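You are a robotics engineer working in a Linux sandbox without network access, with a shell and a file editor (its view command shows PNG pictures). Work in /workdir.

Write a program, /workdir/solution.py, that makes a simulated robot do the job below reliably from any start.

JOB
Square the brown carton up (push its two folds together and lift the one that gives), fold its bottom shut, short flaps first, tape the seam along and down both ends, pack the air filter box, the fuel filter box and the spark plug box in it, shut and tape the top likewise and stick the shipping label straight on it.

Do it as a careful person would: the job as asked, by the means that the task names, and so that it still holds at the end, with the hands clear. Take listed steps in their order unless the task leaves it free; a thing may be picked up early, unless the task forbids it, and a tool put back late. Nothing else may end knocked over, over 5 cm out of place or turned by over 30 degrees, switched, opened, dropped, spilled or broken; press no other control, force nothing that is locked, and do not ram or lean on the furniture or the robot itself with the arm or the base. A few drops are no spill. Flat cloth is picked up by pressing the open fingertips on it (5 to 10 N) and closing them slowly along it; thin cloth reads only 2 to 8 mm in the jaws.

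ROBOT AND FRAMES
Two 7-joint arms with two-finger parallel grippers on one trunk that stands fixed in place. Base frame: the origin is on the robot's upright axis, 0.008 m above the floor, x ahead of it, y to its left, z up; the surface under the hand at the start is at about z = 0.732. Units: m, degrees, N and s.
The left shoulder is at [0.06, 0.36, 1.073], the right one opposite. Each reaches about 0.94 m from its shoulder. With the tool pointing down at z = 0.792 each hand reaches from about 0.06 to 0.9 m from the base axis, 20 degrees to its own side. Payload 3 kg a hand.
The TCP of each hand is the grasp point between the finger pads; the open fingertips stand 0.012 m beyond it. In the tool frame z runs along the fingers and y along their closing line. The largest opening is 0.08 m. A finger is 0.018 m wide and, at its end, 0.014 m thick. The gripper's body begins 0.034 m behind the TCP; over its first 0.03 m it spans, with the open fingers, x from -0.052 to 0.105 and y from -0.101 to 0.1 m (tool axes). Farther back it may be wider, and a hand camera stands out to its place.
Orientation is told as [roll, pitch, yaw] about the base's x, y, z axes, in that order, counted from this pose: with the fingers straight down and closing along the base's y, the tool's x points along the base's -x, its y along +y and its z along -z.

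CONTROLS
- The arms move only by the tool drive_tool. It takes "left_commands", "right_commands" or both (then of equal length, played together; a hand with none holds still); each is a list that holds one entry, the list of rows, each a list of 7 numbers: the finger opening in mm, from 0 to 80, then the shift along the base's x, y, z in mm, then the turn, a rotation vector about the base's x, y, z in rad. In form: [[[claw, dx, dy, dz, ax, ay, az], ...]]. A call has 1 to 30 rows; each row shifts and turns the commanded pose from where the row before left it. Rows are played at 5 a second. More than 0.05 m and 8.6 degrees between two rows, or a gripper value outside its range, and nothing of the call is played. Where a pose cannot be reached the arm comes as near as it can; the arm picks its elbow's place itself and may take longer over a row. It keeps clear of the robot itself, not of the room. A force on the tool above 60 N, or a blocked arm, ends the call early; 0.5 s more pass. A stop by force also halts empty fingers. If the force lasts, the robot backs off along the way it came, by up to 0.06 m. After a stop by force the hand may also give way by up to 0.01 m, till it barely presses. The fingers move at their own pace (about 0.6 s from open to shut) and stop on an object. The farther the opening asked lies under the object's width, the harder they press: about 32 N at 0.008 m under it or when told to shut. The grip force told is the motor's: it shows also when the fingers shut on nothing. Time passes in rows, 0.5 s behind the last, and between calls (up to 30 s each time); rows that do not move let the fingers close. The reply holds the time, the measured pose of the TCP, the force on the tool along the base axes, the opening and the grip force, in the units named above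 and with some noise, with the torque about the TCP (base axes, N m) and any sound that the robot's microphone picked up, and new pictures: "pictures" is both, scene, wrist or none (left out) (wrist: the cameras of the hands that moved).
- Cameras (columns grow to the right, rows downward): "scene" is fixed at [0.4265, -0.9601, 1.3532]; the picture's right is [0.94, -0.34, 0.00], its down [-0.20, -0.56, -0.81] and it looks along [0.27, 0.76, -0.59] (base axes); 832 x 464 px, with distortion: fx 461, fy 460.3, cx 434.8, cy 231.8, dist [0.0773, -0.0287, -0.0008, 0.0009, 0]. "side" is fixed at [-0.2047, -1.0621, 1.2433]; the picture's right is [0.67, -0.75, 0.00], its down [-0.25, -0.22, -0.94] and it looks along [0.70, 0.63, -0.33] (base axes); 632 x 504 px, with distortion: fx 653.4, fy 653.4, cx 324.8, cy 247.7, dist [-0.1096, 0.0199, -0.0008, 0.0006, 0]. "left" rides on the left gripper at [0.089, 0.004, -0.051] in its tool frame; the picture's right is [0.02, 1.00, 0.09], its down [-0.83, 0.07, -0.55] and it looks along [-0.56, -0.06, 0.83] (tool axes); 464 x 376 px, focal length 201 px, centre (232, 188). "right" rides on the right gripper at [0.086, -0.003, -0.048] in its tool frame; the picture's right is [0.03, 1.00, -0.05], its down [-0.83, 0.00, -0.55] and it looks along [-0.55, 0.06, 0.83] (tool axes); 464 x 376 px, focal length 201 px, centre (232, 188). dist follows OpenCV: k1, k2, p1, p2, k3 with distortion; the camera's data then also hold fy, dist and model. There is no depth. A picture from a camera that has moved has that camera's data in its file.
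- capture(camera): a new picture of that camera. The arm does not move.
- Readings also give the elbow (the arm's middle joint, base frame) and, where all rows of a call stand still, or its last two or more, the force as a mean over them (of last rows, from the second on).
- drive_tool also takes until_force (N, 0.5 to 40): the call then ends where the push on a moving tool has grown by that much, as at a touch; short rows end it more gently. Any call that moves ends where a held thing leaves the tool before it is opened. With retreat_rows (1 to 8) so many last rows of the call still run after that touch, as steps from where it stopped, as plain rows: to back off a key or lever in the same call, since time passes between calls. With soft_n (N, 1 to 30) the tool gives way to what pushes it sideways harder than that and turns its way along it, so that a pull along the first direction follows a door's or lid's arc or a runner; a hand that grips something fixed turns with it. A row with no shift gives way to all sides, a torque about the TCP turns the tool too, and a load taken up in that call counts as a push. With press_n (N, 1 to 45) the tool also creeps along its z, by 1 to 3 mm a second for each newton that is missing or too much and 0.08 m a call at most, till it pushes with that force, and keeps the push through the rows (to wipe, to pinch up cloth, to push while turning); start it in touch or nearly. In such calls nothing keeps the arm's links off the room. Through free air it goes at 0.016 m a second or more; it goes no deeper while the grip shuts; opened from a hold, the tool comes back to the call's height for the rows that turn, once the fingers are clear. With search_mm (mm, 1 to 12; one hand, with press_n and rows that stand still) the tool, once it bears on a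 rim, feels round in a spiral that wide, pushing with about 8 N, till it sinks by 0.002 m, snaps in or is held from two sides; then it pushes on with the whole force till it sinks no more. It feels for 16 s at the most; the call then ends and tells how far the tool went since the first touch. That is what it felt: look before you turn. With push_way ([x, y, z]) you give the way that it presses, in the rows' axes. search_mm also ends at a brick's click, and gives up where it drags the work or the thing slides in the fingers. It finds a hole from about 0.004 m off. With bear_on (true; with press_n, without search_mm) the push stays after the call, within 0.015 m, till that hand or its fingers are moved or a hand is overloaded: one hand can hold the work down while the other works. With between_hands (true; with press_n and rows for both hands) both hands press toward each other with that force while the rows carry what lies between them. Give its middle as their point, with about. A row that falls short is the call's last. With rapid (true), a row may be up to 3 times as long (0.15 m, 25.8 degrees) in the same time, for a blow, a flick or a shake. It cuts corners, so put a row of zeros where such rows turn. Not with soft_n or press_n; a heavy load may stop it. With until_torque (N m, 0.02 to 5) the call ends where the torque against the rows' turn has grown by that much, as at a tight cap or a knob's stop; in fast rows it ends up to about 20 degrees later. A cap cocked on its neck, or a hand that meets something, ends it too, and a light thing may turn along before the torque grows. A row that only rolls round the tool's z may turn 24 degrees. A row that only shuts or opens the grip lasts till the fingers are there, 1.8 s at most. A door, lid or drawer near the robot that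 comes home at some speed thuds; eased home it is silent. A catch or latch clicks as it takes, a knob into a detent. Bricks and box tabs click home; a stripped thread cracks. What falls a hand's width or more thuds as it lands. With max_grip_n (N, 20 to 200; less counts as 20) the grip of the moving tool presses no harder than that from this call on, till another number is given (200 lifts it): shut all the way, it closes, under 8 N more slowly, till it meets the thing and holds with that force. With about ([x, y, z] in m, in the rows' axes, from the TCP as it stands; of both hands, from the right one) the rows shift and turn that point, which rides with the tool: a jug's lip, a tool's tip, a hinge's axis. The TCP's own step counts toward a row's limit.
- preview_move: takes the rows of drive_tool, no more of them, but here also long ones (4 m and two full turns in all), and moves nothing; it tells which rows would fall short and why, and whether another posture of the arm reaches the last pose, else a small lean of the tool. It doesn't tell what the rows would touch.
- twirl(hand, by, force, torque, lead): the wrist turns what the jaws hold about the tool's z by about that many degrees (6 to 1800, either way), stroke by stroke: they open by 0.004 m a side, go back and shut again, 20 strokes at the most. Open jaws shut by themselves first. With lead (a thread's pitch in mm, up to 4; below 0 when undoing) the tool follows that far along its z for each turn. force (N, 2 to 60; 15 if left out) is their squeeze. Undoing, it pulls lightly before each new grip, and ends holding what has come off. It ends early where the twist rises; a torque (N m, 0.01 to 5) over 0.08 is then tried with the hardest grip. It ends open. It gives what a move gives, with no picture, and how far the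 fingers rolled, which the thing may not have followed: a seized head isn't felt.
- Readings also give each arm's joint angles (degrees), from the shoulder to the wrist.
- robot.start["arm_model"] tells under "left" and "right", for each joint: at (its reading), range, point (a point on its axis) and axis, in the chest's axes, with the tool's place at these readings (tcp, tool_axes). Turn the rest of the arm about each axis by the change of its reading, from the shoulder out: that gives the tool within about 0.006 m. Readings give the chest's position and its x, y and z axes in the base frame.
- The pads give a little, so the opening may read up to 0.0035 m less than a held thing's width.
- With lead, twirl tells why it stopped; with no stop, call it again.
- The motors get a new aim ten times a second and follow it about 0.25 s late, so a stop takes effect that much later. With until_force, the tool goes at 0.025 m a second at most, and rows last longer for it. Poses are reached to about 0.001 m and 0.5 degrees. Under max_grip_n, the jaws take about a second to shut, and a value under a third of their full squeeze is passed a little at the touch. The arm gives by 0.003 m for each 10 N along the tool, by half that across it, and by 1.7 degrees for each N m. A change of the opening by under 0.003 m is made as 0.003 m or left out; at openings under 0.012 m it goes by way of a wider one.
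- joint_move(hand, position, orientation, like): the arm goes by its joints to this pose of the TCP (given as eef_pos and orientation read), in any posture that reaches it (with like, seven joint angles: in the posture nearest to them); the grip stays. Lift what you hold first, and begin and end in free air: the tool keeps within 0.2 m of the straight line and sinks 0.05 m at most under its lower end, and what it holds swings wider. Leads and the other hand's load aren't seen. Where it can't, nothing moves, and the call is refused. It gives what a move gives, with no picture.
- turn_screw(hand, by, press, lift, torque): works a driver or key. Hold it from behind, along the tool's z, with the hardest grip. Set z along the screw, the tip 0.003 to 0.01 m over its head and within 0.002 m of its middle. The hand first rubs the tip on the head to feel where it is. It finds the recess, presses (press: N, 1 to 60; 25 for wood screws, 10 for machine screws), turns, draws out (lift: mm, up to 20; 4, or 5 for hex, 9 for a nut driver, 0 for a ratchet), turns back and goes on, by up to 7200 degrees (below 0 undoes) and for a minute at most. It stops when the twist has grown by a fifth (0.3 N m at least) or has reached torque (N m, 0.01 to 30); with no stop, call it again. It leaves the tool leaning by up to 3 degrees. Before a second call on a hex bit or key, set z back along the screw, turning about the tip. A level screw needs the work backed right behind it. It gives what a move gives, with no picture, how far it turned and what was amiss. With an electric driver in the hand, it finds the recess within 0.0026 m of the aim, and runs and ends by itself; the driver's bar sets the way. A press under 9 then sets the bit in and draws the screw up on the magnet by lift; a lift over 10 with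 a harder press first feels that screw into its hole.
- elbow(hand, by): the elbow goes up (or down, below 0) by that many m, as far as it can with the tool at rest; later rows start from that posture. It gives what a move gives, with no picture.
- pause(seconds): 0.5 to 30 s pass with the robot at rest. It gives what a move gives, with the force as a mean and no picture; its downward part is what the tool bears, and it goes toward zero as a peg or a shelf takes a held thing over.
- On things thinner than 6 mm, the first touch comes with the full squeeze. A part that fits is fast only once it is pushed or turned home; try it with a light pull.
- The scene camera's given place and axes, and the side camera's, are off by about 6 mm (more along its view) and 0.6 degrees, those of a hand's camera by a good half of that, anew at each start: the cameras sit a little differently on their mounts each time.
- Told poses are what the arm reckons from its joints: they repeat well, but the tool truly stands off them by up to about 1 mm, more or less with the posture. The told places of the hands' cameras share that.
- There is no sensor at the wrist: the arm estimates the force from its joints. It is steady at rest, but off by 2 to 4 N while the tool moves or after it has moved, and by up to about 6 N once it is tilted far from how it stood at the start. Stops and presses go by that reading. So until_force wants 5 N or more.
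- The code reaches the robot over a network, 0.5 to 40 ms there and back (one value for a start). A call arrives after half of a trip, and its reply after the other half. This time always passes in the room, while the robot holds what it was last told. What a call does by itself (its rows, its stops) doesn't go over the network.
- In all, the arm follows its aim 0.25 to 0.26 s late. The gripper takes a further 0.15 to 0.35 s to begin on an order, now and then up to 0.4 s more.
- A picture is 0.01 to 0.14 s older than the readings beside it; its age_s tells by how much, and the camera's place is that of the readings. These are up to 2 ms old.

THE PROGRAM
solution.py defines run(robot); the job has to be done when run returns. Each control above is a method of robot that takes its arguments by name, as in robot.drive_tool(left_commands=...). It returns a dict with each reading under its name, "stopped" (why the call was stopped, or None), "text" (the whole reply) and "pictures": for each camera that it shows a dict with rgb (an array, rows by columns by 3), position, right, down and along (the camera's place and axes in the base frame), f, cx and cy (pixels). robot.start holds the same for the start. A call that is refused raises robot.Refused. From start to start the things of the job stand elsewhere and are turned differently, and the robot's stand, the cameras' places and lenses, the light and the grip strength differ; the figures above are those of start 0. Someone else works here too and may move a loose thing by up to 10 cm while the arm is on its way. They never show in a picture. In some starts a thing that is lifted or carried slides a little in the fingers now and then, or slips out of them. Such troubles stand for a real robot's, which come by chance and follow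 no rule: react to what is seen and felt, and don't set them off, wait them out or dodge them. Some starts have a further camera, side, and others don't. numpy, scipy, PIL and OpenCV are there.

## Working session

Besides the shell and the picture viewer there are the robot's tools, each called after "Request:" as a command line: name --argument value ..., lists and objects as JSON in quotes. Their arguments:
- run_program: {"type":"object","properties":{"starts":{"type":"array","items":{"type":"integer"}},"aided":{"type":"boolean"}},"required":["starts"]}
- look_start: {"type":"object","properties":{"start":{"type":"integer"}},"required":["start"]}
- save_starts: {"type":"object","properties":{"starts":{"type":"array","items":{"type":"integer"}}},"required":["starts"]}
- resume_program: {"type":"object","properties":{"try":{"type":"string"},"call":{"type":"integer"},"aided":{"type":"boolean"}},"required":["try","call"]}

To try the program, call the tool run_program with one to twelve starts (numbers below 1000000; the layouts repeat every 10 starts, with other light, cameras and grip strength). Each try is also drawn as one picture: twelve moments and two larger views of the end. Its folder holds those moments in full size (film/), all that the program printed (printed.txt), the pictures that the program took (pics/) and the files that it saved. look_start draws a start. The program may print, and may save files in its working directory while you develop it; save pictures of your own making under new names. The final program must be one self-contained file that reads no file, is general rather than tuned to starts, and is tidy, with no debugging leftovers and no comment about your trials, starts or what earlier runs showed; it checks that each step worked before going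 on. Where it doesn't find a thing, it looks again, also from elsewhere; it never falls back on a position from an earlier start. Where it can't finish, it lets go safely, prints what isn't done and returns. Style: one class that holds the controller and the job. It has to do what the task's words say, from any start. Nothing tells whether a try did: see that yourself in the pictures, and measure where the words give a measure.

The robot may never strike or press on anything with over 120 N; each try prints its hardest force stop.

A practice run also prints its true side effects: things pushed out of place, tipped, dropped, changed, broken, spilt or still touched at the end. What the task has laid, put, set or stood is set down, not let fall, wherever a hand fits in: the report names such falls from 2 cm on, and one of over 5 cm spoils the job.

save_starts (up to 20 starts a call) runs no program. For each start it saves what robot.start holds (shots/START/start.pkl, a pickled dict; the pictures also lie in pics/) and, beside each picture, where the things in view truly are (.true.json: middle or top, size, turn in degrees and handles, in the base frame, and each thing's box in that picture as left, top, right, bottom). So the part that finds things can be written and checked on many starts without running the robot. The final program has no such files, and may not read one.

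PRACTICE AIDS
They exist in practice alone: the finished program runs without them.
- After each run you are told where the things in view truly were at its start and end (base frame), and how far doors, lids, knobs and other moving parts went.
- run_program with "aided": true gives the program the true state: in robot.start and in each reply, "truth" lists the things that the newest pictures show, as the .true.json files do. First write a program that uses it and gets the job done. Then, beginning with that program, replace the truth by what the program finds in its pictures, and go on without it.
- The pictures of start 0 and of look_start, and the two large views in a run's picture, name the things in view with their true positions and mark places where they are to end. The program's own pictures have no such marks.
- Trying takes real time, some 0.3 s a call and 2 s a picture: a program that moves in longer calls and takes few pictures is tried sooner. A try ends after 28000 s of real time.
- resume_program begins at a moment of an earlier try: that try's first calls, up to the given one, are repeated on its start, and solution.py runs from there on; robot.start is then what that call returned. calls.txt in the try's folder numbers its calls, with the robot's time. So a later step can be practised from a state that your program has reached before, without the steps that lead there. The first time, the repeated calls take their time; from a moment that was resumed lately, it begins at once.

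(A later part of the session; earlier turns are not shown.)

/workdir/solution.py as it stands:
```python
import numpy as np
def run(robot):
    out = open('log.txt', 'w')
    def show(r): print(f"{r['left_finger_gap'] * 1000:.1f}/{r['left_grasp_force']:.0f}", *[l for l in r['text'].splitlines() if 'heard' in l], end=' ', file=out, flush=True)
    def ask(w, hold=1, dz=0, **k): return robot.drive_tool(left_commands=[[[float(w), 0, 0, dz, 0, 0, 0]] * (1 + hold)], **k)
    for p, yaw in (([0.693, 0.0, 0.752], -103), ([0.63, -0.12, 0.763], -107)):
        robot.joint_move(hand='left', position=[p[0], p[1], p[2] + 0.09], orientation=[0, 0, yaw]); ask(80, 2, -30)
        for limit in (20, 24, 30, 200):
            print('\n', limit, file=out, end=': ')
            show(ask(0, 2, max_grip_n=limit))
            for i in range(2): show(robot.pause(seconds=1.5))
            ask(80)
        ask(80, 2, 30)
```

```bash
cd /workdir && tail -n 9 runs/070*/log.txt
```

```text
==> runs/070_start20/log.txt <==

 20: 0.7/0 0.7/0 0.7/0 
 24: 0.0/27 0.0/27 0.0/27 
 30: 0.0/26 0.0/27 0.0/27 
 200: 0.0/27 0.0/27 0.0/26 
 20: 42.2/18 heard: crack 31.3/18 26.2/17 
 24: 24.8/20 24.8/20 24.8/20 
 30: 24.5/31 24.5/31 24.5/30 
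 200: 24.5/34 24.5/34 24.5/34 
==> runs/070_start30/log.txt <==

 20: 0.9/0 0.9/0 0.9/0 
 24: 0.0/30 0.0/31 0.0/31 
 30: 0.0/0 0.0/0 0.0/0 
 200: 0.0/35 0.0/34 0.0/35 
 20: 50.3/18 50.3/17 50.3/17 
 24: 50.2/22 50.2/21 50.2/21 
 30: 48.6/24 48.6/24 48.6/24 
 200: 41.4/41 heard: crack 40.7/37 40.7/37 
==> runs/070_start40/log.txt <==

 20: 0.0/6 0.0/6 0.0/6 
 24: 0.0/27 0.0/27 0.0/27 
 30: 0.0/0 0.0/0 0.0/0 
 200: 0.0/46 0.0/46 0.0/46 
 20: 48.2/13 48.2/12 48.2/13 
 24: 44.4/17 heard: crack 41.8/19 40.8/19 
 30: 38.0/22 35.0/24 35.0/25 
 200: 23.8/67 23.8/67 23.8/67 
```

```bash
cd /workdir && ./build.sh && wc -l src/*.py solution.py && cat build.sh
```

```text
   219 src/a_base.py
   156 src/b_paths.py
   289 src/c_vision.py
   180 src/d_control.py
   219 src/e_seeing.py
   115 src/f_planning.py
    90 src/g_handling.py
   403 src/h_job.py
  1671 solution.py
  3342 total
#!/bin/sh
# build.sh            -> clean solution.py
# build.sh FIRST LAST [RUN|-] [TRIES] [extra.py] -> with the dev harness
cd /workdir; cat src/*.py > solution.py
if [ -n "$1" ]; then
  R=""; [ -n "$3" ] && [ "$3" != "-" ] && R=$(basename $(ls -d runs/$3* | head -1))
  cat dev/harness.py $5 >> solution.py
  echo "FIRST, LAST, RESUME, TRIES, AT = $1, $2, '$R', ${4:-0}, ${AT:-0}" >> solution.py
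  [ -n "$R" ] && python3 -c "import pickle;print('$R call',pickle.load(open('runs/$R/step$1.pkl','rb'))['n'])"
fi
python3 -m py_compile solution.py
```

```bash
cd /workdir && cat src/a_base.py src/b_paths.py
```

```text
"""Erects a flat carton, tapes its bottom, packs three boxes, tapes its top and labels it."""
import contextlib
import itertools

import cv2
import numpy as np
from scipy import ndimage, optimize
from scipy.spatial.transform import Rotation

X, Y, Z = np.eye(3)
LEVEL = np.array([1.0, 1.0, 0.0])
HANDS = ('left', 'right')
SIDE = {'left': 1, 'right': -1}
OTHER = {'left': 'right', 'right': 'left'}

# The robot. Spheres are (x, y, z, radius) in the frame of the tool or of the forearm.
TOOL_DOWN = np.diag([-1.0, 1.0, -1.0])
SHOULDER = {hand: np.array([0.06, 0.36 * SIDE[hand], 1.073]) for hand in HANDS}
UPPER_ARM, FOREARM, WRIST = np.array([[0.0825, 0, 0.316], [-0.0825, 0, 0.384], [-0.088, 0, 0.207]])
JOINT_LOW, JOINT_HIGH = np.radians([[-164, -99, -164, 26, -164, -33, -209], [164, 99, 164, 174, 164, 179, 119]])
TIP, TIP_HALF, TIP_THICK = 0.0117, 0.0087, 0.0125
HAND_SPHERES = np.array(
    [(0.002, y, z, 0.027) for y in (-0.078, -0.04, 0, 0.04, 0.078) for z in (-0.062, -0.095)]
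    + [(-0.034, 0, -0.065, 0.024), (0.094, 0, -0.066, 0.02), (0.055, 0, -0.088, 0.012), (0, -0.055, -0.135, 0.03),
       (0, 0, -0.14, 0.046), (0, 0, -0.19, 0.048), (0, 0, -0.24, 0.05)])
FOREARM_SPHERES = np.array([(0, 0, 0, 0.056), (0, 0.085, 0, 0.05), (0, 0.085, -0.08, 0.04),
                            (0, 0.05, -0.17, 0.05), (0, 0, -0.25, 0.06), (0.08, 0, -0.38, 0.08)])

# The carton: inside length and width, flap depth, card thickness, and creases from the middle.
LENGTH, WIDTH, FLAP, CARD = 0.22, 0.15, 0.075, 0.0034
LONG_CREASE, SHORT_CREASE = 0.0505, 0.047
END_WALL, SIDE_WALL = (LENGTH + CARD) / 2, (WIDTH + CARD) / 2
LID = LONG_CREASE + CARD / 2
ON_FLAPS, ON_SIDE, ON_END = LONG_CREASE + FLAP, WIDTH / 2 + CARD, LENGTH / 2 + CARD
QUARTER_TURN = 70

# The tape gun as it lies: from the table under the handle's middle, x toward the head and z up.
GUN_HEIGHT, ROLLER_RADIUS = 0.029, 0.012
GUN_ROLL, GUN_ROLLER = np.array([[0.1305, 0.0285, GUN_HEIGHT], [0.2342, -0.0328, GUN_HEIGHT]])

GOODS = {'spark plug box': np.array([0.085, 0.028, 0.028]),
         'air filter box': np.array([0.11, 0.055, 0.04]),
         'fuel filter box': np.array([0.07, 0.042, 0.04])}
THINGS = ('carton', 'gun', 'feeder', 'board', *GOODS)
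STANCES = {'gun': (0, 1), 'spark plug box': (0, 2), 'air filter box': (0, 1, 2), 'fuel filter box': (0, 2)}
LABEL, FEEDER, LABEL_OVERHANG = np.array([0.114, 0.076, 0.0]), np.array([0.118, 0.12, 0.075]), 0.026


# ---------------------------------------------------------------- geometry
# A pose is (position, axes), a waypoint (position, axes, opening in mm), a box (middle, axes, half sizes).

def unit(v):
    return np.asarray(v, float) / np.linalg.norm(v, axis=-1, keepdims=True)


def cos(degrees):
    return np.cos(np.radians(degrees))


def sin(degrees):
    return np.sin(np.radians(degrees))


def turn(axis, degrees):
    return Rotation.from_rotvec(unit(axis) * np.radians(degrees)).as_matrix()


def rotvec(axes):
    return Rotation.from_matrix(axes).as_rotvec()


def heading(v):
    return np.degrees(np.arctan2(v[1], v[0]))


def wrap(degrees, about=0.0, period=360.0):
    return (degrees - about + period / 2) % period - period / 2 + about


def aim(z, x):
    """Axes with the given z, and with x as near to the given one as can be."""
    z = unit(z)
    x = unit(x - z * (x @ z))
    return np.column_stack([x, np.cross(z, x), z])


def within(frame, thing):
    """A pose, waypoint or box that is told in a frame, told outside of it."""
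    return (frame[0] + frame[1] @ thing[0], frame[1] @ thing[1], *thing[2:])


def inverse(pose):
    return -pose[1].T @ pose[0], pose[1].T


def placed(frame, paths):
    return {hand: [within(frame, point) for point in path] for hand, path in paths.items()}


def blend(a, b, share):
    swing = Rotation.from_rotvec(rotvec(b[1] @ a[1].T) * share).as_matrix()
    return (a[0] + (b[0] - a[0]) * share, swing @ a[1], *b[2:])


def apart(a, b):
    """How far two poses differ, a turn counted by the way that it gives at a hand's length."""
    return np.hypot(np.linalg.norm(a[0] - b[0]), 0.1 * np.linalg.norm(rotvec(a[1] @ b[1].T)))


def shifted(point, by):
    return (point[0] + by, *point[1:])


def opened(point, opening):
    return point[0], point[1], opening


def filled(box, radius=0.012):
    """Spheres that stand for a box."""
    middle, axes, half = box
    inner = np.maximum(np.asarray(half) - radius, 0)
    grid = np.array(list(itertools.product(*[np.linspace(-h, h, int(np.ceil(h / 0.02)) + 1) for h in inner])))
    return np.column_stack([middle + grid @ axes.T, np.full(len(grid), radius * 1.2)])


def placed_spheres(frame, spheres):
    return np.column_stack([frame[0] + spheres[:, :3] @ frame[1].T, spheres[:, 3]])


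def clearance(spheres, boxes):
    """The least distance between the spheres and the boxes."""
    least = 1.0
    for middle, axes, half in boxes:
        over = np.abs((spheres[..., :3] - middle) @ axes) - half
        distance = np.linalg.norm(np.maximum(over, 0), axis=-1) + np.minimum(over.max(-1), 0)
        least = min(least, (distance - spheres[..., 3]).min())
    return least


# ---------------------------------------------------------------- kinematics

def joint_turn(angle, about):
    i, j = (about + 1) % 3, (about + 2) % 3
    axes = np.zeros(np.shape(angle) + (3, 3))
    axes[..., about, about] = 1
    axes[..., i, i] = axes[..., j, j] = np.cos(angle)
    axes[..., j, i] = np.sin(angle)
    axes[..., i, j] = -axes[..., j, i]
    return axes


def arm_frames(hand, joints):
    """The poses of the forearm, at the wrist, and of the tool."""
    q = np.moveaxis(joints * np.array([-SIDE[hand], 1] * 4)[:7], -1, 0)
    upper = joint_turn(q[0], 2) @ joint_turn(q[1], 1) @ joint_turn(q[2], 2)
    lower = upper @ joint_turn(q[3], 1)
    wrist = SHOULDER[hand] + upper @ UPPER_ARM + lower @ FOREARM
    forearm = lower @ joint_turn(q[4], 2)
    bent = forearm @ joint_turn(q[5], 1)
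    return (wrist, forearm), (wrist + bent @ WRIST, bent @ joint_turn(q[6], 2))


def arm_spheres(hand, joints, opening=80, load=()):
    """Spheres that stand for the forearm, the hand and its load, for each row of joints."""
    fingers = [(0, side * (opening / 2000 + y), z, r) for side in (-1, 1)
               for y, z, r in ((0.006, 0.002, 0.0095), (0.015, -0.022, 0.013))]
    parts = []
    for (place, axes), spheres in zip(arm_frames(hand, joints), (FOREARM_SPHERES, np.array([*HAND_SPHERES, *load, *fingers]))):
        middles = place[:, None] + spheres[:, :3] @ axes.transpose(0, 2, 1)
        parts.append(np.dstack([middles, np.broadcast_to(spheres[:, 3], middles.shape[:2])]))
    return np.concatenate(parts, axis=1)


def postures(hand, path, count=110):
    """For each pose, postures that are sampled along the last joint, and their strain (infinite if void)."""
    sense = -SIDE[hand]
    place = np.array([point[0] for point in path]) - SHOULDER[hand]
    q7 = np.tile(np.linspace(JOINT_LOW[6], JOINT_HIGH[6], count), 2)
    bent = np.array([point[1] for point in path])[:, None] @ joint_turn(-sense * q7, 2)
    reach = np.einsum('pnij,pi->pnj', bent, place) - WRIST
    a, b = np.linalg.norm(UPPER_ARM), np.linalg.norm(FOREARM)
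    cos4 = ((reach ** 2).sum(-1) - a * a - b * b) / (2 * a * b)
    q4 = np.arccos(UPPER_ARM @ FOREARM / a / b) + np.arccos(np.clip(cos4, -1, 1))
    arm = joint_turn(-q4, 1) @ UPPER_ARM + FOREARM
    sin5 = -reach[..., 1] / arm[..., 0]
    q5 = np.arcsin(np.clip(sin5, -1, 1))
    q5[:, count:] = np.pi - q5[:, count:]
    q6 = np.arctan2(arm[..., 0] * np.cos(q5), arm[..., 2]) - np.arctan2(reach[..., 0], reach[..., 2])
    upper = bent @ joint_turn(-q6, 1) @ joint_turn(-q5, 2) @ joint_turn(-q4, 1)
    flip = np.where(upper[..., 0, 2] - upper[..., 2, 0] >= 0, 1, -1)
    joints = np.stack([sense * np.arctan2(flip * upper[..., 1, 2], flip * upper[..., 0, 2]),
                       flip * np.arccos(np.clip(upper[..., 2, 2], -1, 1)),
                       sense * np.arctan2(flip * upper[..., 2, 1], -flip * upper[..., 2, 0]),
                       q4, sense * q5, q6, np.broadcast_to(q7, q6.shape)], -1)
    joints = wrap(joints, (JOINT_LOW + JOINT_HIGH) / 2, 2 * np.pi)
    margin = np.degrees(np.minimum(joints - JOINT_LOW, JOINT_HIGH - joints))
    strain = (np.maximum(1 - margin / 25, 0) ** 2).sum(-1) + 0.3 * upper[..., 2, 1] ** 2 + 0.02 * joints[..., 2] ** 2
    strain += 4 * np.maximum(0.2 - upper[..., 2, 2], 0)
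    return joints, np.where((np.abs(cos4) < 1) & (np.abs(sin5) < 1) & (margin.min(-1) > 2), strain, np.inf)


def easiest(hand, path, count=110):
    """The easiest posture for each pose by itself, and its strain."""
    joints, strain = postures(hand, path, count)
    best = (np.arange(len(path)), strain.argmin(1))
    return joints[best], strain[best]


def first_posture(hand, path, now, inertia=0.01):
    """The posture at the first pose from which the rest of the path follows most easily."""
    joints, strain = postures(hand, path, 220)
    layers = [(q[np.isfinite(s)], s[np.isfinite(s)]) for q, s in zip(joints, strain)]
    if not len(layers[0][0]):
        raise RuntimeError(f'a place is out of reach of the {hand} hand')
    later, cost = None, 0
    for q, s in reversed([layer for layer in layers if len(layer[0])]):
        cost = s if later is None else s + (cost + 0.3 * ((q[:, None] - later) ** 2).sum(-1)).min(1)
        later = q
    return later[np.argmin(cost + inertia * ((later - now) ** 2).sum(-1))]


# ---------------------------------------------------------------- hand poses
# They are told in the carton's frame: on the table under its middle, x along its length and z up.
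# While it lies crosswise x points to the robot's right; once it stands lengthwise, away from the robot.

def at_fold(side, lean, x, z):
    """The fingertips' inner edge at a fold of the flat carton."""
    axes = aim(-cos(lean) * Z - side * sin(lean) * X, side * X)
    return x * X + z * Z - axes @ [-TIP_HALF, 0, TIP], axes, 50


def at_lifted_fold(angle, inward, down, lean=0):
    return at_fold(1, lean, LENGTH / 2 + WIDTH * cos(angle) - inward, CARD + WIDTH * sin(angle) - down)


def raising_paths(start):
    """Both folds are pushed together and the right one is lifted from an angle till the walls stand upright."""
    edge = -LENGTH / 2
    left = [at_fold(-1, 9, edge - 0.006, 0.0045), at_fold(-1, 9, edge + 0.003, 0.0035)]
    if start < 6:
        fold = LENGTH / 2 + WIDTH
        left.append(at_fold(-1, 9, edge + 0.008, 0.0035))
        right = [at_fold(1, 15, fold + 0.006, 0.007), at_fold(1, 15, fold - 0.003, 0.007), at_fold(1, 15, fold - 0.008, 0.013)]
    else:
        right = [at_lifted_fold(start, inward, 0.003, np.clip(25 - start / 2, 0, 15)) for inward in (-0.01, 0.003)]
    for angle in (6, 9, 12, 16, *range(20, 91, 5)):
        if angle > start:
            left.append(at_fold(-1, 9 if angle <= 20 else 15, edge + np.interp(angle, (20, 25, 66, 90), (6, 3, 3, -23)) / 1000, 0.0035))
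            right.append(at_lifted_fold(angle, np.interp(angle, (20, 25, 50, 55), (7, 4, 4, 2)) / 1000,
                                        np.interp(angle, (20, 55), (0.002, 0.007)), np.clip(25 - angle / 2, 0, 15)))
    return {'left': left, 'right': right}


def clamping_paths(axis, half, stages, slope=9):
    """The hands face each other along an axis that points to the right one. Stages: (middle, roll, gap)."""
    paths = {}
    for hand in HANDS:
        out = -SIDE[hand] * axis
        paths[hand] = []
        for middle, roll, gap in stages:
            axes = turn(axis, roll) @ aim(-cos(slope) * out - sin(slope) * Z, Z)
            paths[hand].append((middle + out * (half + gap) - axes @ [TIP_HALF, 0, TIP], axes, 60))
    return paths


def pinching_paths(rise, opening):
    """Each hand has the top edge of an upright long flap between its fingers."""
    return {hand: [(np.array([-SIDE[hand] * 0.07, SIDE[hand] * SIDE_WALL, 2 * ON_FLAPS - 0.012 + rise]),
                    aim(SIDE[hand] * sin(lean) * X - cos(lean) * Z, -SIDE[hand] * X), opening)]
            for hand, lean in (('left', 20), ('right', 5))}


def long_flap_paths(middle, stages):
    """The inner fingertips at (outward, up, lean) from the creases of the long flaps."""
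    paths = {hand: [] for hand in HANDS}
    for hand, (outward, up, lean) in itertools.product(HANDS, stages):
        out = SIDE[hand] * Y
        axes = aim(-cos(lean) * Z - sin(lean) * out, -X)
        tip = out * (SIDE_WALL + outward) + (middle + LONG_CREASE + up) * Z
        paths[hand].append((tip - TIP * axes[:, 2] + 0.04 * (cos(lean) * out - sin(lean) * Z), axes, 80))
    return paths


def pulling_out(angle, radius=0.05):
    return radius * sin(angle) - CARD / 2 * cos(angle), radius * cos(angle) + CARD / 2 * sin(angle), 20


def pushing_in(angle):
    lean = np.interp(angle, (20, 70), (45, 28))
    behind = TIP_THICK if angle < 90 - lean else 0
    radius = np.interp(angle, (-20, 10), (0.052, 0.04)) + behind
    return (CARD / 2 * cos(angle) - radius * sin(angle) + behind * cos(lean),
            CARD / 2 * sin(angle) + radius * cos(angle) - behind * sin(lean), lean)


def short_flap_paths(middle, stages):
    """Both fingertips of each hand on a short flap. Stages: (its angle, distance from its crease, gap)."""
    paths = {hand: [] for hand in HANDS}
    for (hand, leans), (angle, radius, gap) in itertools.product((('left', (25, 35, 20)), ('right', (-8, 5, 10))), stages):
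        out, lean = -SIDE[hand] * X, np.interp(angle, (0, 100, 160), leans)
        axes = aim(-cos(lean) * Z - sin(lean) * out, out)
        along, off = cos(angle) * Z - sin(angle) * out, cos(angle) * out + sin(angle) * Z
        touch = END_WALL * out + (middle + SHORT_CREASE) * Z + radius * along + (CARD / 2 + gap) * off
        edge = TIP_HALF * np.clip((angle + lean - 90) / 15, -1, 1)
        paths[hand].append((touch - axes @ [edge, 0, TIP], axes, 30))
    return paths


def on_lid(middle, x, y, rise, lean=0, opening=80):
    """The fingertips on the shut flaps; a leaning hand comes from the left."""
    axes = aim(-cos(lean) * Z - sin(lean) * Y, -Y if lean else -X)
    return np.array([x, y, middle + LID + TIP * cos(lean) + TIP_HALF * sin(lean) + rise]), axes, opening


def gun_at(middle, x, rise, slope):
    """The gun's pose with its roller at x and so far over the lid, its handle sloping up toward the robot."""
    ahead = cos(slope) * X - sin(slope) * Z
    axes = aim(-Y, ahead)
    return x * X + (middle + LID + rise) * Z - axes @ GUN_ROLLER, axes


def gun_grip(lean=8, tilt=0):
    """The tool's pose on the handle, in the gun's frame."""
    return 0.03 * X + GUN_HEIGHT * Z, turn(X, tilt) @ aim(sin(lean) * X - cos(lean) * Z, -X), 60 - abs(tilt) / 2


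def box_grip(size, way, lean=27, tilt=0, skew=0):
    """The tool's pose on a box, in the frame at the middle of its base; the camera is toward way * x."""
    return (way * min(0.0006 * lean, size[0] / 2 - 0.014) * X + (size[2] - 0.004) * Z,
            turn(Z, skew) @ turn(X, tilt) @ aim(way * sin(lean) * X - cos(lean) * Z, way * X),
            min(1000 * size[1] + 22 + (abs(tilt) + abs(skew)) / 3, 80))


def settled(grip, tilt=0):
    """A grip once the thing has turned square to the jaws, and with the hand tilted from there."""
    closing = grip[1][:, 1] * np.sign(grip[1][1, 1])
    return grip[0], turn(X, tilt) @ Rotation.from_quat([*np.cross(closing, Y), 1 + closing[1]]).as_matrix() @ grip[1], grip[2]


def label_grip(x, rise, pitch, opening, way):
    """The tool points along x and down, and its fingers close on the label's faces."""
    return x * X + rise * Z, aim(cos(pitch) * X - sin(pitch) * Z, way * Y), opening


def peeling_path(way):
    """In the label's frame: one finger goes under its free end, and it is lifted off its feeder."""
    edge = -LABEL[0] / 2
    return [label_grip(edge + x, FEEDER[2] + rise, 32, opening, way)
            for x, rise, opening in ((-0.03, 0.08, 46), (-0.02, 0.02, 46), (0.01, 0.02, 46), (0.01, 0.02, 0), (0.015, 0.06, 0), (0.015, 0.13, 0))]


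def laying_path(way):
    """From the label's place on the lid: its hanging end comes down first and is laid flat."""
    return [label_grip(x, rise, 40, 0, way) for x, rise in ((-0.018, 0.13), (-0.018, 0.08), (-0.037, 0.055), (-0.047, 0.035))]


def pinning(hand, rise):
    """From the label's place on the lid: the shut fingertips on its far end."""
    return 0.04 * X + (TIP + 0.003 + rise) * Z, turn(X, -20 * SIDE[hand]) @ aim(-Z, X), 0


def packing_poses(name, hand, base):
    """The poses of a box on its way down, for a hand that has its camera toward the box's x.

    The boxes lie crosswise and keep clear of the short flaps' swing: the slim one beside a stack of the others.
    """
    if name == 'spark plug box':
        stages = [(0.092 * sin(tilt), base + 0.03 + tilt / 1200, tilt) for tilt in range(0, -29, -7)]
    else:
        stages = [(0.003, base + rise, -2) for rise in (0.02, 0)]
    return [(x * X + z * Z, turn(Y, -tilt) @ turn(Z, -90 * SIDE[hand])) for x, z, tilt in [(0, 0.18, 0), *stages]]


def joined(*many):
    return {hand: [point for paths in many for point in paths.get(hand, ())] for hand in HANDS}
```

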